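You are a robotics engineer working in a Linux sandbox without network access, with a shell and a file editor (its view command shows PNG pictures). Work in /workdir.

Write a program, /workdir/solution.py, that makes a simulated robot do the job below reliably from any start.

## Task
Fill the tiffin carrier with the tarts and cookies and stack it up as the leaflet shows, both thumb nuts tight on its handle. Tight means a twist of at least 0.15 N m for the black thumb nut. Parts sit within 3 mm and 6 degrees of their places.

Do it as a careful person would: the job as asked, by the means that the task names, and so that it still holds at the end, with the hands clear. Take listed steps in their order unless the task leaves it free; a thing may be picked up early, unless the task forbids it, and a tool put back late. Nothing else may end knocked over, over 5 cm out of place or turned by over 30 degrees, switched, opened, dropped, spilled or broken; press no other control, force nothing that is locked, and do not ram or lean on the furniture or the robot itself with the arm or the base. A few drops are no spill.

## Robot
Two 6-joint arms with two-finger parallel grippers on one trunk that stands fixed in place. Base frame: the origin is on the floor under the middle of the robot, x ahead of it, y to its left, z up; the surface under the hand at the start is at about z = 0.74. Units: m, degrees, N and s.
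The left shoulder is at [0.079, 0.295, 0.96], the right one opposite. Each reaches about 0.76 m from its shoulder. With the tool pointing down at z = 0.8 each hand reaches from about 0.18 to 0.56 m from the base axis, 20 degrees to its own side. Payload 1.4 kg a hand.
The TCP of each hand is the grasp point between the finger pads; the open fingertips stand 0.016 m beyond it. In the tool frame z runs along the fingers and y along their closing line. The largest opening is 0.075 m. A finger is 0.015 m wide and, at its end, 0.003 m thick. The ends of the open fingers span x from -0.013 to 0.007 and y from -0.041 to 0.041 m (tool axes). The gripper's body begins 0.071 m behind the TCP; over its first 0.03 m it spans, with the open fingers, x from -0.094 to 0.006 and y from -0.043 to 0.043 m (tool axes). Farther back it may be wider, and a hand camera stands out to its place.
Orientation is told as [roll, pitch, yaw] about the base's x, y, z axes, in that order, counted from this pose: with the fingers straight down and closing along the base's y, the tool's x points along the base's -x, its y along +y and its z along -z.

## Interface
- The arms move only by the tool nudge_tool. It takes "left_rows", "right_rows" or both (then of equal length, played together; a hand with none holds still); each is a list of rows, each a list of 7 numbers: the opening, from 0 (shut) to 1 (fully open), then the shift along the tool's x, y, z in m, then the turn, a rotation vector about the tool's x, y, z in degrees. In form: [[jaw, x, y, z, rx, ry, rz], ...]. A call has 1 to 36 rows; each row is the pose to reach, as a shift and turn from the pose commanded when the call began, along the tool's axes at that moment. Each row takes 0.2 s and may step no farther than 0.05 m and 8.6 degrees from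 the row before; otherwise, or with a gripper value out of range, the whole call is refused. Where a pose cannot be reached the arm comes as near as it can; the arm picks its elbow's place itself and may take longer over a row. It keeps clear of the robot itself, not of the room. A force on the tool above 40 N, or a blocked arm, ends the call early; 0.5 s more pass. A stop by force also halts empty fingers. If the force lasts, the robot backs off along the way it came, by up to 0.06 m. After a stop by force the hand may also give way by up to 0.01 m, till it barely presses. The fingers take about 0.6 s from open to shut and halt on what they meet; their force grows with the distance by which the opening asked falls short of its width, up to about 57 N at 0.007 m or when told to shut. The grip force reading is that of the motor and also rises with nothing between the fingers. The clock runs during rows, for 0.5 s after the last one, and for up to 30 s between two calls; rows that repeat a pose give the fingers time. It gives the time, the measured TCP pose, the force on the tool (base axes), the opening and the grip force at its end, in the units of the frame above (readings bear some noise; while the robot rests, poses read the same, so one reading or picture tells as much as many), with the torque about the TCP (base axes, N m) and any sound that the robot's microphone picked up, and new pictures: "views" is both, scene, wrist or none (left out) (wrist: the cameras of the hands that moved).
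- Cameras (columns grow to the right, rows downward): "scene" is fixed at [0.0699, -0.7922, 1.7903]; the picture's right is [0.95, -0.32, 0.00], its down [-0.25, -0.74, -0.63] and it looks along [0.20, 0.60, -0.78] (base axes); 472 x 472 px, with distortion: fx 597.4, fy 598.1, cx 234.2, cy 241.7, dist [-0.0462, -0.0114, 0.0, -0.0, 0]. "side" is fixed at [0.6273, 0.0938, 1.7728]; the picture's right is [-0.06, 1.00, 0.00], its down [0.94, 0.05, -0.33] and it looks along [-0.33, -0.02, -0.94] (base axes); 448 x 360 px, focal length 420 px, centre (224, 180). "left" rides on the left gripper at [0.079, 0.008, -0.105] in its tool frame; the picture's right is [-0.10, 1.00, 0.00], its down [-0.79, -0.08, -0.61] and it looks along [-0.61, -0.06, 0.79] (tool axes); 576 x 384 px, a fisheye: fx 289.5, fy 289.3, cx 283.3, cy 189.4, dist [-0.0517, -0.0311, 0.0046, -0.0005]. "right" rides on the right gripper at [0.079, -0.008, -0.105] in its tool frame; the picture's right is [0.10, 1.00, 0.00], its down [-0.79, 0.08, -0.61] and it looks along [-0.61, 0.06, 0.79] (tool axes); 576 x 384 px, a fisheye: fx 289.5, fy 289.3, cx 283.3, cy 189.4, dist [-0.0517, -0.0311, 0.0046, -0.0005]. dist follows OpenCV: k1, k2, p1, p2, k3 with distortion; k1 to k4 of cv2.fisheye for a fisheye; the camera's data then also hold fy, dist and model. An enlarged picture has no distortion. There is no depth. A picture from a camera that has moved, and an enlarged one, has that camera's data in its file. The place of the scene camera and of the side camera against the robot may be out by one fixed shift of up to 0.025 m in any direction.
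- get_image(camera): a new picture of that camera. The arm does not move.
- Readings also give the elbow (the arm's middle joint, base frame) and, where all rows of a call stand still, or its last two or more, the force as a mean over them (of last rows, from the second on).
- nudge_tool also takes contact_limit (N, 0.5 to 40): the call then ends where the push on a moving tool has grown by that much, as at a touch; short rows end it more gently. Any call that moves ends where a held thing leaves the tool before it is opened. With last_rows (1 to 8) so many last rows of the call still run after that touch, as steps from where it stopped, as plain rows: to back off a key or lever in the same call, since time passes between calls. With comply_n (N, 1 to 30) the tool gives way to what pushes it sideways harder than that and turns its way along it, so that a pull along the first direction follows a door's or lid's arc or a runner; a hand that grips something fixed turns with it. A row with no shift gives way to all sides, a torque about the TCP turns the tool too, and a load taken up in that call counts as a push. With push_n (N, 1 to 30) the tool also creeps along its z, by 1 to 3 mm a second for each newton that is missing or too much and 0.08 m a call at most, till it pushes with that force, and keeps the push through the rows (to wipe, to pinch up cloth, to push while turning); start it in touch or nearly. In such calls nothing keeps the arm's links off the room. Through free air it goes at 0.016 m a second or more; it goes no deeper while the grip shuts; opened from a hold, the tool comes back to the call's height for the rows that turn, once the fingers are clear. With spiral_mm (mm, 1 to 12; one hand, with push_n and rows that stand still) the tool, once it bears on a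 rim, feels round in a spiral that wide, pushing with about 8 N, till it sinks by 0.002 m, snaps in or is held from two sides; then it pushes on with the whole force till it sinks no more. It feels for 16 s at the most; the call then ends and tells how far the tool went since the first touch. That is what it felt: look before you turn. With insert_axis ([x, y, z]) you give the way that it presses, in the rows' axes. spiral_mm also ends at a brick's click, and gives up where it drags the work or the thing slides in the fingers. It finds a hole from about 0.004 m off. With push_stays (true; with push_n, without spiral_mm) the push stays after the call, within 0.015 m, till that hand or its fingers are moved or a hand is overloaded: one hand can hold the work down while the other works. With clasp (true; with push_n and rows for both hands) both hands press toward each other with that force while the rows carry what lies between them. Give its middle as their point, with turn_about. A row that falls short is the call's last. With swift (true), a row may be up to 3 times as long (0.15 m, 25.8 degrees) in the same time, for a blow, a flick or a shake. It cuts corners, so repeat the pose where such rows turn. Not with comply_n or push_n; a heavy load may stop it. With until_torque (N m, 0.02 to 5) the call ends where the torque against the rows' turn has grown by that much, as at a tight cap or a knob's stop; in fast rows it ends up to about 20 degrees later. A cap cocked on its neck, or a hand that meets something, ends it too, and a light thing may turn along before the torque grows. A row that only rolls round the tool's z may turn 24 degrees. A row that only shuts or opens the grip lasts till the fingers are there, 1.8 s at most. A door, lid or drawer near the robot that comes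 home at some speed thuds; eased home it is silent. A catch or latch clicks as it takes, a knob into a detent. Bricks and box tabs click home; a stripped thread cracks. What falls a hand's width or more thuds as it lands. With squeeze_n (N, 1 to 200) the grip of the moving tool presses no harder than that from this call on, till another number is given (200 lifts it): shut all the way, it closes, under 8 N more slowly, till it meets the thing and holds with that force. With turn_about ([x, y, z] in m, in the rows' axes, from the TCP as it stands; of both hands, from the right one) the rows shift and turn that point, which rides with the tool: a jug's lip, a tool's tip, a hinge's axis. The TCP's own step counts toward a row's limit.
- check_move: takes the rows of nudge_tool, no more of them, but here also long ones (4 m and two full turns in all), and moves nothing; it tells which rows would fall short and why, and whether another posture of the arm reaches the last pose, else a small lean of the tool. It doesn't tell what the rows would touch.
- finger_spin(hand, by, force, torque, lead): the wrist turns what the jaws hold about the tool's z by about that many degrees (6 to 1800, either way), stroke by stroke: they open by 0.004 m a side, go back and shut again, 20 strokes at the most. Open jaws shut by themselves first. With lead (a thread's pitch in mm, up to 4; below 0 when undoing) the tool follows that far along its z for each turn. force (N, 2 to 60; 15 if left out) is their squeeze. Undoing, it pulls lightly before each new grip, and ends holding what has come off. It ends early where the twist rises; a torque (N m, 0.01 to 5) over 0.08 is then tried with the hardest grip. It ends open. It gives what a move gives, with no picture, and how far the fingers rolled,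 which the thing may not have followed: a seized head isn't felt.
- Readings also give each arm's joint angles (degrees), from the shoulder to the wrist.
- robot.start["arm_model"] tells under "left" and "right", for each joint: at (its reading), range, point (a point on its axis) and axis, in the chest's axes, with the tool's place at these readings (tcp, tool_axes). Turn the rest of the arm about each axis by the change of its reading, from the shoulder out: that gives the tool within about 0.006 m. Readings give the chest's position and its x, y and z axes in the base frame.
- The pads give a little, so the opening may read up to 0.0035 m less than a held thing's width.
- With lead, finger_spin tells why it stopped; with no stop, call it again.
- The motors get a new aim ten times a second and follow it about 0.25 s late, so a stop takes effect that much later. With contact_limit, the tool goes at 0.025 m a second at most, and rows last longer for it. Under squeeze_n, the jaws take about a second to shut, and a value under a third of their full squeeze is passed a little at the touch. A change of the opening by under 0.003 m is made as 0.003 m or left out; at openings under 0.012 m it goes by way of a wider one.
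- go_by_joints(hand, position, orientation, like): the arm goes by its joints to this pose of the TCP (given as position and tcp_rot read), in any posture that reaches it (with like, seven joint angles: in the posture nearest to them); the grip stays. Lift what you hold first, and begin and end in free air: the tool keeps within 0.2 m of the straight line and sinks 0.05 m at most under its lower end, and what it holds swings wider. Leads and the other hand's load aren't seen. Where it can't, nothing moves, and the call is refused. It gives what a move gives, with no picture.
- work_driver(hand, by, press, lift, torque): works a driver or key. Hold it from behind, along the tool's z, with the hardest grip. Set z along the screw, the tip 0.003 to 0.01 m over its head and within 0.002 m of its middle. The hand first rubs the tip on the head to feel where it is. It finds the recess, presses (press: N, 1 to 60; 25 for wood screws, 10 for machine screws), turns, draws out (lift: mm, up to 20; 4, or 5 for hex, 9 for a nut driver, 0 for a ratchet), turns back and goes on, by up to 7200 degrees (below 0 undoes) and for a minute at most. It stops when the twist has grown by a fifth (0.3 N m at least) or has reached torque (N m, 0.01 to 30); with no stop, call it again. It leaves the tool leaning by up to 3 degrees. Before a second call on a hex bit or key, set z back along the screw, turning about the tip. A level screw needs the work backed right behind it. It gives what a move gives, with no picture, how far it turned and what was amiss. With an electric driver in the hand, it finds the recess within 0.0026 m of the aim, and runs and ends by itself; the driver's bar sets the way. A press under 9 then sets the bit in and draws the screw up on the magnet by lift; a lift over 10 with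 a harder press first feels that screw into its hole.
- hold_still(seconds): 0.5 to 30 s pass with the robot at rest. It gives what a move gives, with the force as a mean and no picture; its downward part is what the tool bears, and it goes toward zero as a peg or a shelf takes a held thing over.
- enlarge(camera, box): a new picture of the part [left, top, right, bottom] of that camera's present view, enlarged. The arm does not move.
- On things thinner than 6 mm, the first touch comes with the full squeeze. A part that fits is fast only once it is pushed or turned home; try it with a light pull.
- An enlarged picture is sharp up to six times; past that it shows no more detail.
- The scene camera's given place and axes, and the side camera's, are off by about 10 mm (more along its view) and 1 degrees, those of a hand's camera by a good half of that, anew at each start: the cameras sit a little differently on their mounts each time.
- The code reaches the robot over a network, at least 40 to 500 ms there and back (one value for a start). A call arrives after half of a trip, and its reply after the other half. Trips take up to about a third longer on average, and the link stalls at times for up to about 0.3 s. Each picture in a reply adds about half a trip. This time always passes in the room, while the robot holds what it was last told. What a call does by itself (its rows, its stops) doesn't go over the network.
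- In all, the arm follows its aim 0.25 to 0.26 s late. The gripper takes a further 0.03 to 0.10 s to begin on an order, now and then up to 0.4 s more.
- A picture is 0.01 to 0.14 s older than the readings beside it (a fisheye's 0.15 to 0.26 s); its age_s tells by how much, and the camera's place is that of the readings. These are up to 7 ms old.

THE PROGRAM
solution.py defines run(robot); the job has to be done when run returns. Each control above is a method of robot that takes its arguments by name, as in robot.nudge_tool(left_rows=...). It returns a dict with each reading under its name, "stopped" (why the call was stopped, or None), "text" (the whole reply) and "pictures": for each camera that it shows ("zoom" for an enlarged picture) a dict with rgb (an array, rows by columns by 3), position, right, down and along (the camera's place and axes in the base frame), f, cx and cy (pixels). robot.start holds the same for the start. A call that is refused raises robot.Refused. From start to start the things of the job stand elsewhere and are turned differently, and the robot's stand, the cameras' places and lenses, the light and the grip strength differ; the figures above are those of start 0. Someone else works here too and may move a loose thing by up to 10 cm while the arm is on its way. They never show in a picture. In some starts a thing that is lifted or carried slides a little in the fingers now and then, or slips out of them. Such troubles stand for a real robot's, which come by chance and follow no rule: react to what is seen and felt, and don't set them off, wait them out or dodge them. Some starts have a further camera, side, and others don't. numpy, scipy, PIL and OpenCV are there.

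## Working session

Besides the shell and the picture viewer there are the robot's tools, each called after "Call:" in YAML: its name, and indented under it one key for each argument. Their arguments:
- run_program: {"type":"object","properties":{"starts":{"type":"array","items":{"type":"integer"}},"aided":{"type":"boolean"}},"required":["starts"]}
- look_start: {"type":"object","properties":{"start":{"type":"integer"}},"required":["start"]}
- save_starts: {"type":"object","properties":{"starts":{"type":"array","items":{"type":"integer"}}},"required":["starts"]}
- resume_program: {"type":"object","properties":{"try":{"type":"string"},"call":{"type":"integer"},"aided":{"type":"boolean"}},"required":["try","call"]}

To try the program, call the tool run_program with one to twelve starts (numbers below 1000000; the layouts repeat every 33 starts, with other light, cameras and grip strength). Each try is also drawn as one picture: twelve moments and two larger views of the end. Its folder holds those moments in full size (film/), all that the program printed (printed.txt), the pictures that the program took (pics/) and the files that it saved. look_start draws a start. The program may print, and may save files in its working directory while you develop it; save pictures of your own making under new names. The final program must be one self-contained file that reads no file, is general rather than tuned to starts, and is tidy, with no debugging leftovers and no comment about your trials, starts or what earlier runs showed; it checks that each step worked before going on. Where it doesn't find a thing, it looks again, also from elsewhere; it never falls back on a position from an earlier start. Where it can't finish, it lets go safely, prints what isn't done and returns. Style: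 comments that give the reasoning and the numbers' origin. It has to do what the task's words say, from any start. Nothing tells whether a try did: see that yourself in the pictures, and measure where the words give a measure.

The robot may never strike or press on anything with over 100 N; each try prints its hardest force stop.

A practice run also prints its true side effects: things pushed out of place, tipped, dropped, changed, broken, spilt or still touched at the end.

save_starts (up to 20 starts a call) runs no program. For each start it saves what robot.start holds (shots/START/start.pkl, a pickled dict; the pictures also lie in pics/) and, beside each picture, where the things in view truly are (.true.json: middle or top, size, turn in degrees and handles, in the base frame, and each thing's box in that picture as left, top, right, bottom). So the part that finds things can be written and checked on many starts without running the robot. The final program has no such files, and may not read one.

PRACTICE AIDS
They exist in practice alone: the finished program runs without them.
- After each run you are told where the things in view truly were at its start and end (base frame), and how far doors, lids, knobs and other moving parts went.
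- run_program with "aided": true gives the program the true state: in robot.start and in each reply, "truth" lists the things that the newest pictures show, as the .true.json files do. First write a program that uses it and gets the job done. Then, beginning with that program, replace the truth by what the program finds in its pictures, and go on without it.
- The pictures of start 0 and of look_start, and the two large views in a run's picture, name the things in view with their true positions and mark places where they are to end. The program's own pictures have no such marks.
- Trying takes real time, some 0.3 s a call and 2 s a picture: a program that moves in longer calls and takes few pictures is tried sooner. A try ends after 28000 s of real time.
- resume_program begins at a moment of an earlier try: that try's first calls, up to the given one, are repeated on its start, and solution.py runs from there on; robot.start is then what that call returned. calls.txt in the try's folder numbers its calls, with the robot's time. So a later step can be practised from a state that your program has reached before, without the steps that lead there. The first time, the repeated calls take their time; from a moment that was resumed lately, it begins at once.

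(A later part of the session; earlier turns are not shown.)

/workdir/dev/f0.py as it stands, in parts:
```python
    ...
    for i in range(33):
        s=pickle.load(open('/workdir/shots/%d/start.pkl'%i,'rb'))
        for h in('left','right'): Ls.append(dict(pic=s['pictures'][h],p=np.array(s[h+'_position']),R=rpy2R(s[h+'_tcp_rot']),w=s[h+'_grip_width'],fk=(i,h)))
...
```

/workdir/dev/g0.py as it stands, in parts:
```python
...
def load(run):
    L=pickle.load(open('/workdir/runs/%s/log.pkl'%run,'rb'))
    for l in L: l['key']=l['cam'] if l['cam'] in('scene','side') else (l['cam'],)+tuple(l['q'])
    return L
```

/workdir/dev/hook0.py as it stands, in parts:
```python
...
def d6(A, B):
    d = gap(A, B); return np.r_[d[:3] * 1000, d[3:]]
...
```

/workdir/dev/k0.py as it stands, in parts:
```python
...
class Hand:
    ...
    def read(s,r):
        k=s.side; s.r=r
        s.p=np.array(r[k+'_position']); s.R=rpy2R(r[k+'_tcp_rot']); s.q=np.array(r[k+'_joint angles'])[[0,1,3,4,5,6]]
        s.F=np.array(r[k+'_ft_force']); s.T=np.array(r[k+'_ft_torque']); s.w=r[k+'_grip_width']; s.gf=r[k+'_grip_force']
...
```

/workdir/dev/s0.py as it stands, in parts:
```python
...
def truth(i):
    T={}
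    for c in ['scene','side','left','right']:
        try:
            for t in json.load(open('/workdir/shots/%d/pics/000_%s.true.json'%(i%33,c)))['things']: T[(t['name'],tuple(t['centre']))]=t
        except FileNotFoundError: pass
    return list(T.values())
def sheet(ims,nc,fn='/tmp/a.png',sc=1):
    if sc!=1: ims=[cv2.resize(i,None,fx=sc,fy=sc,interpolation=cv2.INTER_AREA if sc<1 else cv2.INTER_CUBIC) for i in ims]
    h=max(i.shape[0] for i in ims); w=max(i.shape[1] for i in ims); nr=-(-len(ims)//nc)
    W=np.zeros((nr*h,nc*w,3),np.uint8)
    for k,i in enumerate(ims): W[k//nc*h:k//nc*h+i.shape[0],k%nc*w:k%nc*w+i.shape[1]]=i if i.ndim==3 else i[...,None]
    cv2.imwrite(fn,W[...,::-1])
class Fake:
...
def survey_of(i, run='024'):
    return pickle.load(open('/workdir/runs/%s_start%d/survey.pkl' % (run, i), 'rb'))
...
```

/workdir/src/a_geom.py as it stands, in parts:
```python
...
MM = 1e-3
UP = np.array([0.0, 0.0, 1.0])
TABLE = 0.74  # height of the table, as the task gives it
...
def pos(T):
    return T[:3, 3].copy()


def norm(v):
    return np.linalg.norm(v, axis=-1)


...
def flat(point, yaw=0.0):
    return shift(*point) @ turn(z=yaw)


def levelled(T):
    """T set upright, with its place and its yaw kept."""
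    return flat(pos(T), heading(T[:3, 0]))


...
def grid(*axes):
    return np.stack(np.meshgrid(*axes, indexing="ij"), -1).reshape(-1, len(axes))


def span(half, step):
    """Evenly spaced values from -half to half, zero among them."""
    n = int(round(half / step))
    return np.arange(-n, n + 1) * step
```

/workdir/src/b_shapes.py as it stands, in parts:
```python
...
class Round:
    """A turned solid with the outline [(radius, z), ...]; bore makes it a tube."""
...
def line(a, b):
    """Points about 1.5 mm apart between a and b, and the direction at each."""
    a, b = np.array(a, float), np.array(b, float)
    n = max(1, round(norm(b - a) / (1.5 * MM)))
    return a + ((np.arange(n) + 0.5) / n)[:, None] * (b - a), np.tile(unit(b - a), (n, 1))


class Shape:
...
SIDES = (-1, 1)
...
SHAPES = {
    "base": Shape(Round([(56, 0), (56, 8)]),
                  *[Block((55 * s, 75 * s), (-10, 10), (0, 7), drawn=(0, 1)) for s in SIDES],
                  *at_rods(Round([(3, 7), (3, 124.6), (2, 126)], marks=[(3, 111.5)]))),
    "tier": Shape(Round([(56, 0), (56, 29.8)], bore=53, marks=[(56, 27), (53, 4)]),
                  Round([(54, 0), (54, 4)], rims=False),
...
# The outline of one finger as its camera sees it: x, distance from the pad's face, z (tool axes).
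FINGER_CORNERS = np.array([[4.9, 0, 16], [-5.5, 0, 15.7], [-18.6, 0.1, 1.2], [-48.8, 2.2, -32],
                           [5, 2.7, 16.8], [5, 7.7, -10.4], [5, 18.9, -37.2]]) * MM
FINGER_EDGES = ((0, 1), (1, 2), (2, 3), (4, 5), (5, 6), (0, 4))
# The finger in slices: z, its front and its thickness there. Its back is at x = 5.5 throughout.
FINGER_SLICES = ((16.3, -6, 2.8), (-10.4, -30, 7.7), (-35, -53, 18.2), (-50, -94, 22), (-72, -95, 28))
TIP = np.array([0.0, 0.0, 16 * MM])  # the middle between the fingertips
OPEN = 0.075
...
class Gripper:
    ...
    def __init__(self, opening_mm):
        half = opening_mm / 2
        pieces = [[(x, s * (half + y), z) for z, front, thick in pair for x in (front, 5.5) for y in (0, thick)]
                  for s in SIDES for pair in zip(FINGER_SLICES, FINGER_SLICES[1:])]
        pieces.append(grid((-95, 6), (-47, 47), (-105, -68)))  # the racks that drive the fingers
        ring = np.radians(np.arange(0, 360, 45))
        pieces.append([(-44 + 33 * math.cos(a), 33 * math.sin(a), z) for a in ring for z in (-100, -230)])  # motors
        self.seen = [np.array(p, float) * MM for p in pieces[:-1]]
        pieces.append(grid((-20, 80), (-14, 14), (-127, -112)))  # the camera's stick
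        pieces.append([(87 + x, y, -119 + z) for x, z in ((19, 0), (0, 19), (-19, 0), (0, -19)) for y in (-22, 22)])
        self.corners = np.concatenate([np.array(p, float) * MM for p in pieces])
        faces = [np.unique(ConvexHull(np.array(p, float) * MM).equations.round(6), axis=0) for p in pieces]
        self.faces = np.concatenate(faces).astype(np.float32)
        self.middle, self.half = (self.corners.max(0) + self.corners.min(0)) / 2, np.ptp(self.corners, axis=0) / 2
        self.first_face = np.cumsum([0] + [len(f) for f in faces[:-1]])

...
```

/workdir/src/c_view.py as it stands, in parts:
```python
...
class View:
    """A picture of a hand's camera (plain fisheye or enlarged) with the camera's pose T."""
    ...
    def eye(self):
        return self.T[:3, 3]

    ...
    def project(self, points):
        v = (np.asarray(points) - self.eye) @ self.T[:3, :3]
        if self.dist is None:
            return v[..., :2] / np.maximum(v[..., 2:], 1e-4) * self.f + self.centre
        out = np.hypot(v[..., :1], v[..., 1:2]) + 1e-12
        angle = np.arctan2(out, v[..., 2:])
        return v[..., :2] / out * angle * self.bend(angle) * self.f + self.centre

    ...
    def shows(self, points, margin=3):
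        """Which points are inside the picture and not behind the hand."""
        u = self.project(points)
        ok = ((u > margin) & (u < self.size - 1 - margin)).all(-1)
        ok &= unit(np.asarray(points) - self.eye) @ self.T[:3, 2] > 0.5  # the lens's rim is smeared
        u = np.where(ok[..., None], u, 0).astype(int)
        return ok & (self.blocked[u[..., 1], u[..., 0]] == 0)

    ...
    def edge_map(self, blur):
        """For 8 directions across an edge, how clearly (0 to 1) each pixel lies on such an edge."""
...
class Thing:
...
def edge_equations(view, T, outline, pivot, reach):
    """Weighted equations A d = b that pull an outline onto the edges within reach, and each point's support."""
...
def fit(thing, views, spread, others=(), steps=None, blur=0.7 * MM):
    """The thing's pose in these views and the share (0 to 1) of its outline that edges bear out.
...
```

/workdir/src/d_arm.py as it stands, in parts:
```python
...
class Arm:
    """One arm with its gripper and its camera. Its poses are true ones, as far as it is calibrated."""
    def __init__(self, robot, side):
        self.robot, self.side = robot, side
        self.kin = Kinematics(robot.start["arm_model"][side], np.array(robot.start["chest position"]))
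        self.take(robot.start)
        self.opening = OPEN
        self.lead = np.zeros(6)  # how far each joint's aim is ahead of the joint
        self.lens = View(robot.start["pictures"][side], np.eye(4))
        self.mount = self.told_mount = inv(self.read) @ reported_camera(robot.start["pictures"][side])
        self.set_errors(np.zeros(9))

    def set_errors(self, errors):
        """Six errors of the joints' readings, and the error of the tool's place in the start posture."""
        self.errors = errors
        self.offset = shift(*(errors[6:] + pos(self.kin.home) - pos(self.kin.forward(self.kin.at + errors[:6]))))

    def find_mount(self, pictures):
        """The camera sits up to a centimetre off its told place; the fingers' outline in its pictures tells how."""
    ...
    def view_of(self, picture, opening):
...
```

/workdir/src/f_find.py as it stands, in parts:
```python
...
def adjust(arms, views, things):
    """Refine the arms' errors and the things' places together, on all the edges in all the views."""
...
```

Call:
run_program:
  starts: [0,2,5,7,11,22,17,19]

```text
start 0: the program ran to its end; ended at 257 s after 83 calls; force stops 0; side effects: none; picture: runs/025_start0/film.png
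truly, at the start (base frame, m): tiffin carrier base middle [0.44, 0.05, 0.803], turned -90.0 degrees; green tiffin tier middle [0.304, 0.433, 0.755], turned 18.0 degrees; baked pineapple tart middle [0.394, -0.184, 0.759], turned 106.0 degrees; baked pineapple tart middle [0.228, -0.188, 0.751], turned -98.0 degrees; baked pineapple tart middle [0.243, 0.108, 0.751], turned -37.0 degrees; baked pineapple tart middle [0.553, -0.034, 0.751], turned 155.0 degrees; yellow tiffin tier middle [0.262, 0.234, 0.755], turned -75.0 degrees; chocolate tart middle [0.506, -0.097, 0.754], turned -96.0 degrees; chocolate tart middle [0.554, 0.081, 0.751], turned -48.0 degrees; chocolate tart middle [0.627, -0.234, 0.751], turned 127.0 degrees; chocolate tart middle [0.33, -0.331, 0.751], turned -125.0 degrees; pink tiffin tier middle [0.497, 0.372, 0.755], turned 0.0 degrees; cashew cookie middle [0.253, -0.009, 0.751], turned 142.0 degrees; cashew cookie middle [0.51, -0.17, 0.751], turned 29.0 degrees; cashew cookie middle [0.276, -0.278, 0.751], turned 82.0 degrees; cashew cookie middle [0.27, -0.337, 0.751], turned -170.0 degrees
truly, at the end (base frame, m): tiffin carrier base middle [0.44, 0.05, 0.803], turned -90.0 degrees; green tiffin tier middle [0.304, 0.433, 0.755], turned 18.0 degrees; baked pineapple tart middle [0.394, -0.184, 0.759], turned 106.0 degrees; baked pineapple tart middle [0.228, -0.188, 0.751], turned -98.0 degrees; baked pineapple tart middle [0.243, 0.108, 0.751], turned -37.0 degrees; baked pineapple tart middle [0.553, -0.034, 0.751], turned 155.0 degrees; yellow tiffin tier middle [0.262, 0.234, 0.755], turned -75.0 degrees; chocolate tart middle [0.506, -0.097, 0.754], turned -96.0 degrees; chocolate tart middle [0.554, 0.081, 0.751], turned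 -48.0 degrees; chocolate tart middle [0.627, -0.234, 0.751], turned 127.0 degrees; chocolate tart middle [0.33, -0.331, 0.751], turned -125.0 degrees; pink tiffin tier middle [0.497, 0.372, 0.755], turned 0.0 degrees; cashew cookie middle [0.253, -0.009, 0.751], turned 142.0 degrees; cashew cookie middle [0.51, -0.17, 0.751], turned 29.0 degrees; cashew cookie middle [0.276, -0.278, 0.751], turned 82.0 degrees; cashew cookie middle [0.27, -0.337, 0.751], turned -170.0 degrees
right tilt 10 [4.7 2.8 2.7 2.5 2.4 2.1 2.1 1.9]
left tilt 10 [4.5 3.6 1.2 1.1 1.1 1.  1.  0.9]
15 14 213 s

start 2: the program ran to its end; ended at 236 s after 85 calls; force stops 0; side effects: none; picture: runs/025_start2/film.png
truly, at the start (base frame, m): tiffin carrier base middle [0.513, 0.078, 0.803], turned -93.0 degrees; green tiffin tier middle [0.398, 0.409, 0.755], turned 164.0 degrees; baked pineapple tart middle [0.37, -0.093, 0.759], turned 106.0 degrees; baked pineapple tart middle [0.325, -0.262, 0.751], turned -168.0 degrees; baked pineapple tart middle [0.458, -0.258, 0.751], turned -142.0 degrees; baked pineapple tart middle [0.364, -0.214, 0.754], turned -164.0 degrees; yellow tiffin tier middle [0.399, 0.249, 0.755], turned 6.0 degrees; chocolate tart middle [0.69, -0.148, 0.751], turned -55.0 degrees; chocolate tart middle [0.628, -0.116, 0.751], turned 47.0 degrees; chocolate tart middle [0.543, -0.107, 0.759], turned -97.0 degrees; chocolate tart middle [0.286, 0.049, 0.751], turned -175.0 degrees; pink tiffin tier middle [0.581, 0.407, 0.755], turned 176.0 degrees; cashew cookie middle [0.32, 0.132, 0.751], turned -152.0 degrees; cashew cookie middle [0.657, -0.057, 0.751], turned -40.0 degrees; cashew cookie middle [0.345, 0.044, 0.751], turned 90.0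 degrees; cashew cookie middle [0.48, -0.188, 0.759], turned 2.0 degrees
truly, at the end (base frame, m): tiffin carrier base middle [0.513, 0.078, 0.803], turned -93.0 degrees; green tiffin tier middle [0.398, 0.409, 0.755], turned 164.0 degrees; baked pineapple tart middle [0.37, -0.093, 0.759], turned 106.0 degrees; baked pineapple tart middle [0.325, -0.262, 0.751], turned -168.0 degrees; baked pineapple tart middle [0.458, -0.258, 0.751], turned -142.0 degrees; baked pineapple tart middle [0.364, -0.214, 0.754], turned -164.0 degrees; yellow tiffin tier middle [0.399, 0.249, 0.755], turned 6.0 degrees; chocolate tart middle [0.69, -0.148, 0.751], turned -55.0 degrees; chocolate tart middle [0.628, -0.116, 0.751], turned 47.0 degrees; chocolate tart middle [0.543, -0.107, 0.759], turned -97.0 degrees; chocolate tart middle [0.286, 0.049, 0.751], turned -175.0 degrees; pink tiffin tier middle [0.581, 0.407, 0.755], turned 176.0 degrees; cashew cookie middle [0.32, 0.132, 0.751], turned -152.0 degrees; cashew cookie middle [0.657, -0.057, 0.751], turned -40.0 degrees; cashew cookie middle [0.345, 0.044, 0.751], turned 90.0 degrees; cashew cookie middle [0.48, -0.188, 0.759], turned 2.0 degrees
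right tilt 10 [6.9 4.8 3.  2.7 2.5 2.5 2.2 2. ]
left tilt 10 [5.9 4.3 2.6 2.4 2.6 2.6 2.5 2.7]
15 14 207 s

start 5: the program ran to its end; ended at 231 s after 73 calls; force stops 0; side effects: tiffin pineapple3 broken; picture: runs/025_start5/film.png
truly, at the start (base frame, m): tiffin carrier base middle [0.487, 0.109, 0.803], turned -5.0 degrees; green tiffin tier middle [0.326, 0.447, 0.755], turned -16.0 degrees; baked pineapple tart middle [0.332, 0.077, 0.751], turned -40.0 degrees; baked pineapple tart middle [0.593, -0.095, 0.751], turned 42.0 degrees; baked pineapple tart middle [0.25, -0.019, 0.751], turned -24.0 degrees; baked pineapple tart middle [0.313, 0.125, 0.751], turned -72.0 degrees; yellow tiffin tier middle [0.326, 0.299, 0.755], turned 0.0 degrees; chocolate tart middle [0.291, -0.107, 0.755], turned -39.0 degrees; chocolate tart middle [0.529, 0.212, 0.751], turned 21.0 degrees; chocolate tart middle [0.586, 0.212, 0.751], turned 160.0 degrees; chocolate tart middle [0.326, -0.053, 0.759], turned -130.0 degrees; pink tiffin tier middle [0.628, 0.478, 0.755], turned 76.0 degrees; cashew cookie middle [0.269, 0.074, 0.751], turned 176.0 degrees; cashew cookie middle [0.637, 0.026, 0.751], turned 118.0 degrees; cashew cookie middle [0.4, -0.154, 0.755], turned -85.0 degrees; cashew cookie middle [0.445, -0.044, 0.759], turned -137.0 degrees
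truly, at the end (base frame, m): tiffin carrier base middle [0.487, 0.109, 0.803], turned -5.0 degrees; green tiffin tier middle [0.326, 0.447, 0.755], turned -16.0 degrees; baked pineapple tart middle [0.332, 0.077, 0.751], turned -40.0 degrees; baked pineapple tart middle [0.593, -0.095, 0.751], turned 42.0 degrees; baked pineapple tart middle [0.25, -0.019, 0.751], turned -24.0 degrees; baked pineapple tart middle [0.315, 0.173, 0.744], turned -72.0 degrees; yellow tiffin tier middle [0.326, 0.299, 0.755], turned 0.0 degrees; chocolate tart middle [0.291, -0.107, 0.755], turned -39.0 degrees; chocolate tart middle [0.529, 0.212, 0.751], turned 21.0 degrees; chocolate tart middle [0.586, 0.212, 0.751], turned 160.0 degrees; chocolate tart middle [0.326, -0.053, 0.759], turned -130.0 degrees; pink tiffin tier middle [0.628, 0.478, 0.755], turned 76.0 degrees; cashew cookie middle [0.269, 0.074, 0.751], turned 176.0 degrees; cashew cookie middle [0.637, 0.026, 0.751], turned 118.0 degrees; cashew cookie middle [0.4, -0.154, 0.755], turned -85.0 degrees; cashew cookie middle [0.445, -0.044, 0.759], turned -137.0 degrees
left tilt 10 [15.5 14.8 13.3 12.2 11.2  9.9  8.8  8. ]
15 14 209 s

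start 7: the program ran to its end; ended at 224 s after 81 calls; force stops 0; side effects: none; picture: runs/025_start7/film.png
truly, at the start (base frame, m): tiffin carrier base middle [0.44, 0.06, 0.803], turned -82.0 degrees; green tiffin tier middle [0.282, 0.414, 0.755], turned 165.0 degrees; baked pineapple tart middle [0.57, -0.091, 0.751], turned -86.0 degrees; baked pineapple tart middle [0.4, -0.236, 0.759], turned 155.0 degrees; baked pineapple tart middle [0.3, -0.296, 0.751], turned 126.0 degrees; baked pineapple tart middle [0.538, -0.194, 0.751], turned -49.0 degrees; yellow tiffin tier middle [0.3, 0.25, 0.755], turned -93.0 degrees; chocolate tart middle [0.446, -0.047, 0.754], turned 179.0 degrees; chocolate tart middle [0.273, 0.082, 0.751], turned -103.0 degrees; chocolate tart middle [0.286, 0.002, 0.751], turned 65.0 degrees; chocolate tart middle [0.549, 0.102, 0.751], turned 90.0 degrees; pink tiffin tier middle [0.512, 0.38, 0.755], turned -41.0 degrees; cashew cookie middle [0.279, -0.154, 0.759], turned 9.0 degrees; cashew cookie middle [0.476, -0.143, 0.759], turned -155.0 degrees; cashew cookie middle [0.225, -0.291, 0.751], turned -87.0 degrees; cashew cookie middle [0.211, -0.103, 0.751], turned -120.0 degrees
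truly, at the end (base frame, m): tiffin carrier base middle [0.44, 0.06, 0.803], turned -82.0 degrees; green tiffin tier middle [0.282, 0.414, 0.755], turned 165.0 degrees; baked pineapple tart middle [0.57, -0.091, 0.751], turned -86.0 degrees; baked pineapple tart middle [0.4, -0.236, 0.759], turned 155.0 degrees; baked pineapple tart middle [0.3, -0.296, 0.751], turned 126.0 degrees; baked pineapple tart middle [0.58, -0.283, 0.751], turned -53.0 degrees; yellow tiffin tier middle [0.3, 0.25, 0.755], turned -93.0 degrees; chocolate tart middle [0.446, -0.047, 0.754], turned 179.0 degrees; chocolate tart middle [0.273, 0.082, 0.751], turned -103.0 degrees; chocolate tart middle [0.286, 0.002, 0.751], turned 65.0 degrees; chocolate tart middle [0.549, 0.102, 0.751], turned 90.0 degrees; pink tiffin tier middle [0.512, 0.38, 0.755], turned -41.0 degrees; cashew cookie middle [0.279, -0.154, 0.759], turned 9.0 degrees; cashew cookie middle [0.476, -0.143, 0.759], turned -155.0 degrees; cashew cookie middle [0.225, -0.291, 0.751], turned -87.0 degrees; cashew cookie middle [0.211, -0.103, 0.751], turned -120.0 degrees
right tilt 10 [5.6 4.5 4.5 4.2 4.2 4.  4.  3.8]
left tilt 10 [5.7 3.5 0.5 0.6 0.6 0.5 0.5 0.6]
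14 14 203 s

start 11: the program ran to its end; ended at 240 s after 81 calls; force stops 0; side effects: none; picture: runs/025_start11/film.png
truly, at the start (base frame, m): tiffin carrier base middle [0.44, -0.05, 0.803], turned -90.0 degrees; green tiffin tier middle [0.281, 0.258, 0.755], turned -169.0 degrees; baked pineapple tart middle [0.559, -0.194, 0.751], turned -159.0 degrees; baked pineapple tart middle [0.215, -0.115, 0.751], turned 94.0 degrees; baked pineapple tart middle [0.365, -0.405, 0.751], turned -75.0 degrees; baked pineapple tart middle [0.566, -0.074, 0.751], turned -14.0 degrees; yellow tiffin tier middle [0.305, 0.114, 0.755], turned -4.0 degrees; chocolate tart middle [0.386, -0.185, 0.759], turned 69.0 degrees; chocolate tart middle [0.5, -0.17, 0.755], turned 72.0 degrees; chocolate tart middle [0.324, -0.122, 0.751], turned 28.0 degrees; chocolate tart middle [0.55, -0.263, 0.751], turned -96.0 degrees; pink tiffin tier middle [0.479, 0.262, 0.755], turned -5.0 degrees; cashew cookie middle [0.22, -0.198, 0.751], turned 121.0 degrees; cashew cookie middle [0.202, -0.282, 0.751], turned -113.0 degrees; cashew cookie middle [0.243, -0.399, 0.751], turned 89.0 degrees; cashew cookie middle [0.298, -0.396, 0.751], turned 81.0 degrees
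truly, at the end (base frame, m): tiffin carrier base middle [0.44, -0.05, 0.803], turned -90.0 degrees; green tiffin tier middle [0.281, 0.258, 0.755], turned -169.0 degrees; baked pineapple tart middle [0.559, -0.194, 0.751], turned -159.0 degrees; baked pineapple tart middle [0.215, -0.115, 0.751], turned 94.0 degrees; baked pineapple tart middle [0.365, -0.405, 0.751], turned -75.0 degrees; baked pineapple tart middle [0.566, -0.074, 0.751], turned -14.0 degrees; yellow tiffin tier middle [0.305, 0.114, 0.755], turned -4.0 degrees; chocolate tart middle [0.386, -0.185, 0.759], turned 69.0 degrees; chocolate tart middle [0.5, -0.17, 0.755], turned 72.0 degrees; chocolate tart middle [0.324, -0.122, 0.751], turned 28.0 degrees; chocolate tart middle [0.55, -0.263, 0.751], turned -96.0 degrees; pink tiffin tier middle [0.479, 0.262, 0.755], turned -5.0 degrees; cashew cookie middle [0.22, -0.198, 0.751], turned 121.0 degrees; cashew cookie middle [0.202, -0.282, 0.751], turned -113.0 degrees; cashew cookie middle [0.243, -0.399, 0.751], turned 89.0 degrees; cashew cookie middle [0.298, -0.396, 0.751], turned 81.0 degrees
right tilt 10 [7.5 4.7 3.  2.6 2.6 2.5 2.3 2.3]
left tilt 10 [6.3 5.3 2.4 0.7 0.7 0.7 0.3 0.8]
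14 14 211 s

start 22: the program ran to its end; ended at 256 s after 87 calls; force stops 0; side effects: none; picture: runs/025_start22/film.png
truly, at the start (base frame, m): tiffin carrier base middle [0.466, 0.011, 0.803], turned -96.0 degrees; green tiffin tier middle [0.298, 0.311, 0.755], turned -114.0 degrees; baked pineapple tart middle [0.543, -0.225, 0.751], turned -156.0 degrees; baked pineapple tart middle [0.327, -0.366, 0.751], turned 23.0 degrees; baked pineapple tart middle [0.362, -0.063, 0.751], turned 76.0 degrees; baked pineapple tart middle [0.429, -0.19, 0.759], turned -2.0 degrees; yellow tiffin tier middle [0.295, 0.15, 0.755], turned 0.0 degrees; chocolate tart middle [0.199, -0.236, 0.751], turned 19.0 degrees; chocolate tart middle [0.221, -0.147, 0.751], turned 22.0 degrees; chocolate tart middle [0.336, -0.214, 0.759], turned 102.0 degrees; chocolate tart middle [0.274, -0.353, 0.751], turned 15.0 degrees; pink tiffin tier middle [0.502, 0.309, 0.755], turned 90.0 degrees; cashew cookie middle [0.251, 0.048, 0.751], turned -141.0 degrees; cashew cookie middle [0.564, -0.164, 0.751], turned 2.0 degrees; cashew cookie middle [0.355, -0.144, 0.759], turned -137.0 degrees; cashew cookie middle [0.234, -0.265, 0.754], turned -89.0 degrees
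truly, at the end (base frame, m): tiffin carrier base middle [0.466, 0.011, 0.803], turned -96.0 degrees; green tiffin tier middle [0.298, 0.311, 0.755], turned -114.0 degrees; baked pineapple tart middle [0.543, -0.225, 0.751], turned -156.0 degrees; baked pineapple tart middle [0.327, -0.366, 0.751], turned 23.0 degrees; baked pineapple tart middle [0.362, -0.063, 0.751], turned 76.0 degrees; baked pineapple tart middle [0.429, -0.19, 0.759], turned -2.0 degrees; yellow tiffin tier middle [0.295, 0.15, 0.755], turned 0.0 degrees; chocolate tart middle [0.199, -0.236, 0.751], turned 19.0 degrees; chocolate tart middle [0.221, -0.147, 0.751], turned 22.0 degrees; chocolate tart middle [0.336, -0.214, 0.759], turned 102.0 degrees; chocolate tart middle [0.274, -0.353, 0.751], turned 15.0 degrees; pink tiffin tier middle [0.502, 0.309, 0.755], turned 90.0 degrees; cashew cookie middle [0.251, 0.048, 0.751], turned -141.0 degrees; cashew cookie middle [0.564, -0.164, 0.751], turned 2.0 degrees; cashew cookie middle [0.355, -0.144, 0.759], turned -137.0 degrees; cashew cookie middle [0.234, -0.265, 0.754], turned -89.0 degrees
right tilt 10 [4.5 2.8 2.4 2.4 2.2 2.1 2.  2. ]
left tilt 10 [6.  4.7 2.5 2.5 2.3 2.1 2.  2. ]
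17 14 213 s

start 17: the program ran to its end; ended at 195 s after 66 calls; force stops 0; side effects: none; picture: runs/025_start17/film.png
truly, at the start (base frame, m): tiffin carrier base middle [0.537, -0.046, 0.803], turned -91.0 degrees; green tiffin tier middle [0.422, 0.25, 0.755], turned 9.0 degrees; baked pineapple tart middle [0.705, -0.087, 0.751], turned 130.0 degrees; baked pineapple tart middle [0.566, -0.358, 0.754], turned -141.0 degrees; baked pineapple tart middle [0.294, -0.367, 0.751], turned 69.0 degrees; baked pineapple tart middle [0.36, -0.086, 0.751], turned 83.0 degrees; yellow tiffin tier middle [0.403, 0.11, 0.755], turned 0.0 degrees; chocolate tart middle [0.31, -0.107, 0.751], turned -8.0 degrees; chocolate tart middle [0.471, -0.396, 0.751], turned 120.0 degrees; chocolate tart middle [0.542, -0.175, 0.759], turned 126.0 degrees; chocolate tart middle [0.42, -0.337, 0.759], turned 64.0 degrees; pink tiffin tier middle [0.737, 0.18, 0.755], turned -74.0 degrees; cashew cookie middle [0.311, -0.164, 0.751], turned 46.0 degrees; cashew cookie middle [0.479, -0.158, 0.756], turned 111.0 degrees; cashew cookie middle [0.699, -0.184, 0.751], turned 61.0 degrees; cashew cookie middle [0.368, -0.138, 0.751], turned 126.0 degrees
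truly, at the end (base frame, m): tiffin carrier base middle [0.537, -0.046, 0.803], turned -91.0 degrees; green tiffin tier middle [0.422, 0.25, 0.755], turned 9.0 degrees; baked pineapple tart middle [0.705, -0.087, 0.751], turned 130.0 degrees; baked pineapple tart middle [0.566, -0.358, 0.754], turned -141.0 degrees; baked pineapple tart middle [0.294, -0.367, 0.751], turned 69.0 degrees; baked pineapple tart middle [0.36, -0.086, 0.751], turned 83.0 degrees; yellow tiffin tier middle [0.403, 0.11, 0.755], turned 0.0 degrees; chocolate tart middle [0.31, -0.107, 0.751], turned -8.0 degrees; chocolate tart middle [0.471, -0.396, 0.751], turned 120.0 degrees; chocolate tart middle [0.542, -0.175, 0.759], turned 126.0 degrees; chocolate tart middle [0.42, -0.337, 0.759], turned 64.0 degrees; pink tiffin tier middle [0.737, 0.18, 0.755], turned -74.0 degrees; cashew cookie middle [0.311, -0.164, 0.751], turned 46.0 degrees; cashew cookie middle [0.479, -0.158, 0.756], turned 111.0 degrees; cashew cookie middle [0.699, -0.184, 0.751], turned 61.0 degrees; cashew cookie middle [0.368, -0.138, 0.751], turned 126.0 degrees
left tilt 10 [5.  4.7 2.3 2.3 2.1 2.  2.  1.8]
12 14 189 s

start 19: the program ran to its end; ended at 229 s after 81 calls; force stops 0; side effects: none; picture: runs/025_start19/film.png
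truly, at the start (base frame, m): tiffin carrier base middle [0.461, -0.036, 0.803], turned -91.0 degrees; green tiffin tier middle [0.264, 0.268, 0.755], turned -2.0 degrees; baked pineapple tart middle [0.203, -0.3, 0.751], turned 80.0 degrees; baked pineapple tart middle [0.327, -0.293, 0.759], turned 115.0 degrees; baked pineapple tart middle [0.466, -0.155, 0.756], turned -43.0 degrees; baked pineapple tart middle [0.323, -0.225, 0.759], turned 85.0 degrees; yellow tiffin tier middle [0.296, 0.094, 0.755], turned -1.0 degrees; chocolate tart middle [0.206, -0.223, 0.751], turned 13.0 degrees; chocolate tart middle [0.407, -0.198, 0.759], turned 151.0 degrees; chocolate tart middle [0.356, -0.41, 0.751], turned -57.0 degrees; chocolate tart middle [0.44, -0.329, 0.759], turned 93.0 degrees; pink tiffin tier middle [0.575, 0.286, 0.755], turned 39.0 degrees; cashew cookie middle [0.564, -0.019, 0.751], turned 138.0 degrees; cashew cookie middle [0.553, -0.314, 0.751], turned 59.0 degrees; cashew cookie middle [0.232, -0.408, 0.751], turned -87.0 degrees; cashew cookie middle [0.268, -0.124, 0.751], turned -7.0 degrees
truly, at the end (base frame, m): tiffin carrier base middle [0.461, -0.036, 0.803], turned -91.0 degrees; green tiffin tier middle [0.264, 0.268, 0.755], turned -2.0 degrees; baked pineapple tart middle [0.203, -0.3, 0.751], turned 80.0 degrees; baked pineapple tart middle [0.327, -0.293, 0.759], turned 115.0 degrees; baked pineapple tart middle [0.466, -0.155, 0.756], turned -43.0 degrees; baked pineapple tart middle [0.323, -0.225, 0.759], turned 85.0 degrees; yellow tiffin tier middle [0.296, 0.094, 0.755], turned -1.0 degrees; chocolate tart middle [0.206, -0.223, 0.751], turned 13.0 degrees; chocolate tart middle [0.407, -0.198, 0.759], turned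 151.0 degrees; chocolate tart middle [0.356, -0.41, 0.751], turned -57.0 degrees; chocolate tart middle [0.44, -0.329, 0.759], turned 93.0 degrees; pink tiffin tier middle [0.575, 0.286, 0.755], turned 39.0 degrees; cashew cookie middle [0.564, -0.019, 0.751], turned 138.0 degrees; cashew cookie middle [0.553, -0.314, 0.751], turned 59.0 degrees; cashew cookie middle [0.232, -0.408, 0.751], turned -87.0 degrees; cashew cookie middle [0.268, -0.124, 0.751], turned -7.0 degrees
right tilt 10 [6.9 5.2 2.7 2.8 2.8 2.7 2.7 2.7]
left tilt 10 [7.  4.6 2.4 1.3 1.1 0.9 0.5 0.3]
14 14 204 s
```

```bash
cd /workdir; cat >> dev/s0.py <<'EOF'
def close_of(i, run='025'):
    D=pickle.load(open('/workdir/runs/%s_start%d/close.pkl'%(run,i),'rb')); arms={s:Arm(Fake(D['start']),s) for s in('left','right')}
    for a,(e,m,t) in zip(arms.values(),D['cal']): a.set_errors(e); a.mount=m; a.table_tint=t
    return D,arms
EOF
cat > /tmp/t.py <<'EOF'
exec(open('/workdir/dev/s0.py').read())
A=[]
for i in range(33):
    st=pickle.load(open('shots/%d/start.pkl'%i,'rb'))
    for s in('left','right'):
        a=Arm(Fake(st),s); a.find_mount([st['pictures'][s]]); A.append(d6(a.told_mount,a.mount))
A=np.array(A); print('mean',A.mean(0),'median',np.median(A,0),'sd',A.std(0))
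# offset of the finger edges across the opening, in zooms at 41 mm
R=[]
for i in(0,2,7,11,22):
    D,arms=close_of(i)
    for side,p,w,name,T,d in D['close']:
        a=arms[side]; v=View(p,a.mount); r=[]
        for s in SIDES:
            c=FINGER_CORNERS*[1,s,1]+[0,s*w/2,0]; L=[line(c[x],c[y]) for x,y in FINGER_EDGES[:2]]; o=tuple(np.concatenate(q) for q in zip(*L)); k=v.shows(o[0])
            if k.sum()<4: continue
            Aq,b,_=edge_equations(v,np.eye(4),(o[0][k],o[1][k]),TIP,.002); r.append(s*(Aq[:,1]@b)/(Aq[:,1]@Aq[:,1])*1000)
        if len(r)==2: R.append(np.mean(r))
print('outward offset mm',len(R),np.percentile(R,[25,50,75]) if R else None)
ims=[]
for i in(0,2,5,7,11,22,17,19):
    D,arms=close_of(i); T=truth(i)
    for side,p,w,name,P,d in D['close']:
        q=min(T,key=lambda q:norm(pos(P)[:2]-q['centre'][:2])); odd=d>.12 or round(q['centre'][2]*1000) not in(751,759) 
        if odd or (i==0 and len(ims)<9):
            im=cv2.resize(p['rgb'],(200,200),interpolation=cv2.INTER_AREA); cv2.putText(im,'%d %s %.2f'%(i,name[:4],d),(2,12),0,.45,(255,255,255)); ims.append(im)
print(p['rgb'].shape,p['f']); sheet(ims,8)
EOF
python /tmp/t.py
```

```text
mean [-0.7  -0.13  2.6   0.02  0.02  0.  ] median [-1.25  0.3   2.86  0.01 -0.   -0.  ] sd [5.14 3.3  5.12 0.19 0.1  0.14]
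outward offset mm 28 [-0.12 -0.1  -0.06]
(576, 576, 3) 930.1
```

View /tmp/a.png

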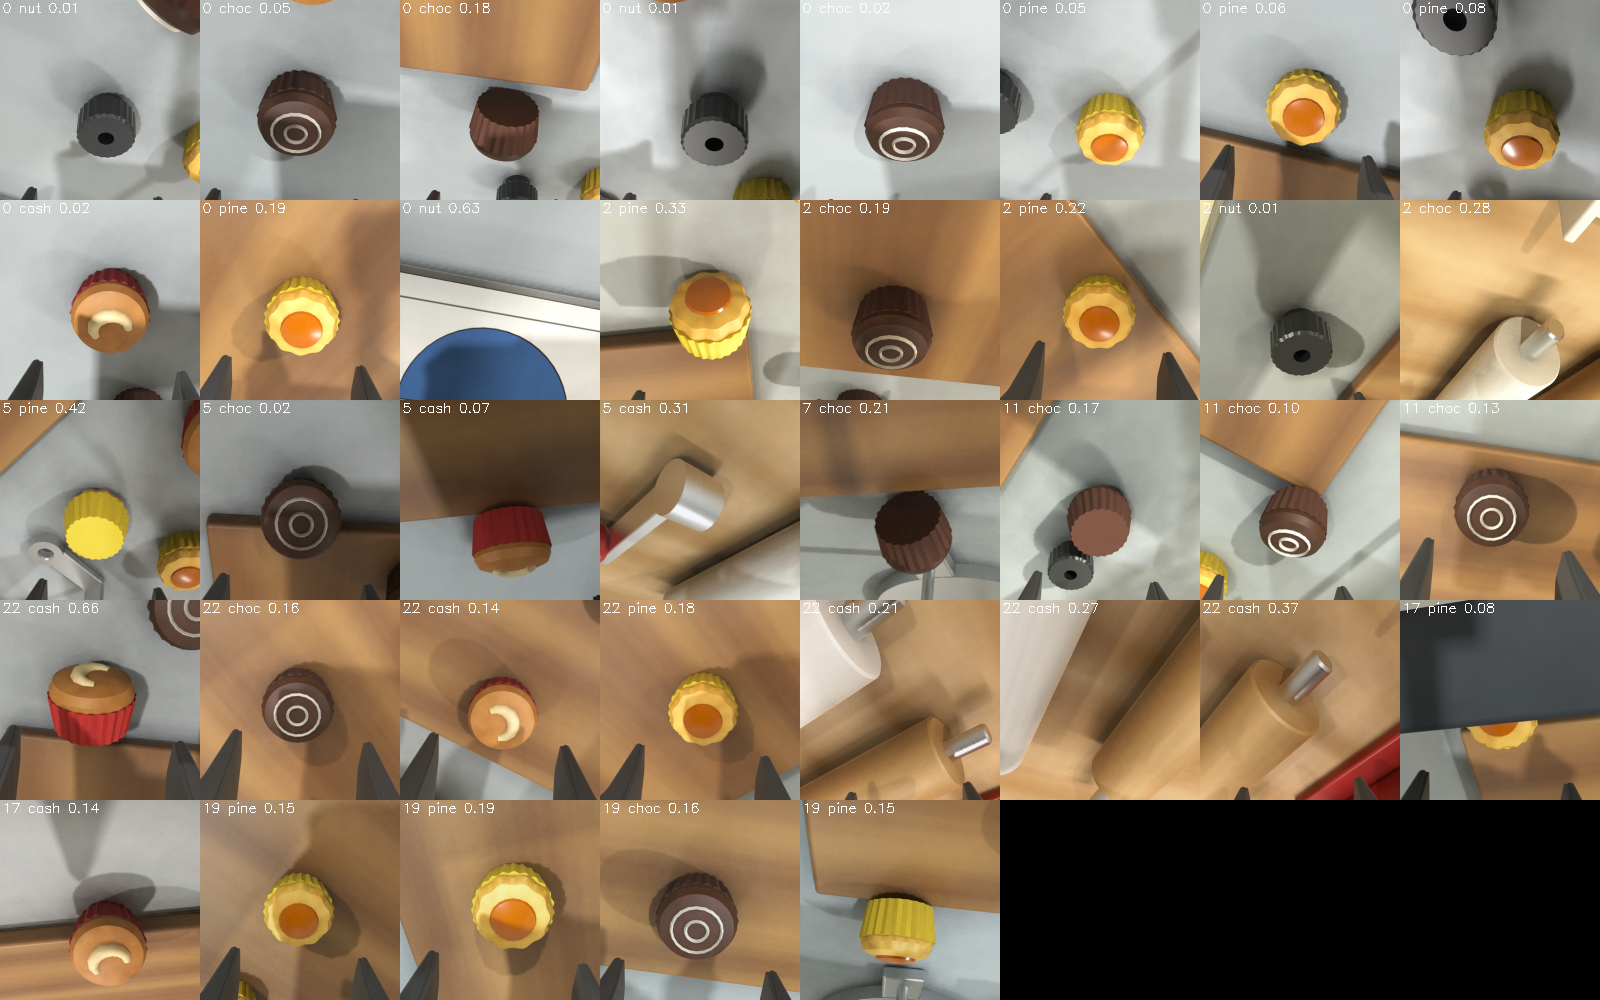

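```bash
cd /workdir; python - <<'EOF'
s=open('src/b_shapes.py').read()
a=s.index("FINGER_CORNERS = "); b=s.index("FINGER_EDGES")
s=s[:a]+'''FINGER_CORNERS = np.array([[5.7, 0, 13.5], [-4.7, 0, 13.2], [-17.8, 0.1, -1.3], [-48, 2.2, -34.5],
                           [5.8, 2.7, 14.3], [5.8, 7.7, -12.9], [5.8, 18.9, -39.7]]) * MM
'''+s[b:]
s=s.replace("for x in (front, 5.5)","for x in (front, 6)").replace("Its back is at x = 5.5 throughout.","Its back is at x = 6 throughout.")
open('src/b_shapes.py','w').write(s)
EOF
cat > /tmp/t.py <<'EOF'
exec(open('/workdir/dev/s0.py').read())
SHAPES['pastry']=Shape(Round([(12.9,0),(15,13.4)]),Round([(14,13),(12,17.5)]))
out={}
for i in map(int,sys.argv[2:]):
    D,arms=close_of(i); st,S=survey_of(i,'025'); A=list(arms.values())
    for a in A: a.find_mount([p for q,_,p in S if q==a.side])
    views=[arms[s].view_of(p,OPEN) for s,_,p in S]
    things=[Thing(n,k,T) for n,k,T,d in D['things'] if d<.2]
    for t in things:
        if t.kind!='pastry': t.T=levelled(t.T); t.T[2,3]=TABLE
        else: t.T=flat([*pos(t.T)[:2],TABLE+.003])
    adjust(A,views,things); D['cal']=[(a.errors,a.mount,a.table_tint) for a in A]; print(i,*[a.errors*np.r_[[1]*6,[1000]*3] for a in A])
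    pickle.dump(D,open('/workdir/runs/025_start%d/close.pkl'%i,'wb'))
EOF
export OMP_NUM_THREADS=1 OPENBLAS_NUM_THREADS=1; python /tmp/t.py x 0 2 5 7 > /tmp/o1 2>&1 & python /tmp/t.py x 11 22 17 19 > /tmp/o2 2>&1; wait; cat /tmp/o1 /tmp/o2
cat > /tmp/t.py <<'EOF'
exec(open('/workdir/dev/s0.py').read())
SHAPES['pastry']=Shape(Round([(12.9,0),(15,13.4)]))
rs,zs=np.arange(2,17.1,.25),np.arange(-2,24,.25); acc={}; a_=np.arange(48)*2*np.pi/48
for i in(0,2,5,7,11,22,17,19):
    D,arms=close_of(i); T=truth(i)
    for side,p,w,name,P,d in D['close']:
        q=min(T,key=lambda q:norm(pos(P)[:2]-q['centre'][:2])); z=round(q['centre'][2]*1000)
        if d>.2 or z not in(751,759) or name[:4] not in q['name'] or norm(pos(P)[:2]-q['centre'][:2])>.012: continue
        v=arms[side].view_of(p,w); t=Thing(name,'pastry',flat([*pos(P)[:2],(z-11)/1000]))
        t.T,s=fit(t,[v],[.005,.005,.0003,.3,.3,1],steps=grid(span(.008,.001),span(.008,.001),[0],[0],[0],[0]))
        if s<.35: continue
        out=np.c_[np.cos(a_),np.sin(a_),0*a_]; X=pos(t.T)+rs[None,:,None,None]*MM*out+zs[:,None,None,None]*MM*UP
        u=v.project(X); tg=v.project(X+np.cross(UP,out)*1e-4)-u; k=np.round(np.arctan2(tg[...,0],-tg[...,1])*8/np.pi).astype(int)%8; u=np.clip(u+.5,0,575).astype(int)
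        acc.setdefault(name,[]).append(v.edge_map(1.0)[k,u[...,1],u[...,0]].mean(-1))
ims=[]
for n,l in acc.items():
    m=np.mean(l,0); print(n,len(l)); im=cv2.resize(np.clip((m[::-1]-m.min())/np.ptp(m)*255,0,255).astype(np.uint8),None,fx=5,fy=5,interpolation=cv2.INTER_NEAREST); im=cv2.applyColorMap(im,cv2.COLORMAP_INFERNO)[...,::-1].copy()
    for r in range(4,17,2): cv2.putText(im,str(r),(int((r-2)*20)-4,515),0,.35,(0,255,255))
    for z in range(0,24,2): cv2.putText(im,str(z),(0,int((24-z)*20)+2),0,.35,(0,255,255))
    ims.append(im); mx=(m==cv2.dilate(m,np.ones((7,5))))
    print([(rs[j],zs[k],round(float(m[k,j]),2)) for k,j in sorted(np.argwhere(mx).tolist(),key=lambda x:-m[x[0],x[1]])[:7]])
sheet(ims,3)
EOF
python /tmp/t.py | sed 's/np.float64//g'
```

```text
0 [ 0.32 -0.23 -0.04 -3.82  0.81  0.61  0.05 -0.88 -1.18] [ 0.11  0.17  0.   -0.22  0.31 -0.16  0.34  1.31 -0.63]
2 [-0.09 -0.34 -0.41 -4.11 -2.44  2.28  0.05 -1.38  1.31] [-0.22 -0.07 -0.13  1.13 -0.03 -3.21  0.7   2.14  0.94]
5 [ 0.46 -0.69  0.09  2.44  1.84  0.75  0.8  -3.8   1.37] [ 0.24 -0.18 -0.02 -3.58  1.78 -0.13 -0.86  3.81  2.23]
7 [ 0.39  0.36 -0.21 -3.69 -1.47  0.98 -0.76 -2.75 -0.24] [-0.59 -0.06  0.04 -0.27 -0.71 -0.1  -0.33  1.79  3.07]
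11 [ 0.48 -0.45 -0.31 -2.99  1.07  0.73 -1.9  -2.96  0.76] [-0.29  0.26 -0.23  0.39 -1.42 -1.97  2.57  3.52  0.29]
22 [ 0.47 -0.23  0.01  0.09 -1.21 -2.28  0.93  1.52  0.85] [-0.03  0.34 -0.31 -1.45  3.15 -0.38  0.04 -0.49  1.12]
17 [ 0.39  0.1   0.34 -1.74  0.13 -0.25  0.29 -0.89  0.17] [-0.03 -0.   -0.25 -2.18  0.86  1.52  0.52  1.74  0.41]
19 [ 0.02 -0.53  0.44  1.12  0.69 -5.39  1.1   2.15 -0.87] [ 0.42  0.04 -0.58 -3.53  0.68  3.56 -0.91 -2.07 -1.04]
chocolate 27
[((9.5), (19.75), 0.66), ((9.0), (21.0), 0.62), ((4.5), (20.25), 0.6), ((4.0), (21.5), 0.58), ((3.25), (20.25), 0.57), ((13.25), (18.25), 0.46), ((15.0), (13.5), 0.42)]
pineapple 25
[((8.25), (20.0), 0.61), ((15.25), (13.75), 0.42), ((14.75), (15.0), 0.42), ((13.0), (18.5), 0.39), ((13.25), (0.5), 0.36), ((14.5), (6.25), 0.23), ((4.5), (15.75), 0.23)]
cashew 27
[((15.0), (13.75), 0.47), ((13.5), (18.25), 0.4), ((13.25), (0.0), 0.32), ((7.5), (20.5), 0.28), ((14.5), (4.75), 0.22), ((15.0), (9.0), 0.22), ((14.75), (6.0), 0.21)]
```

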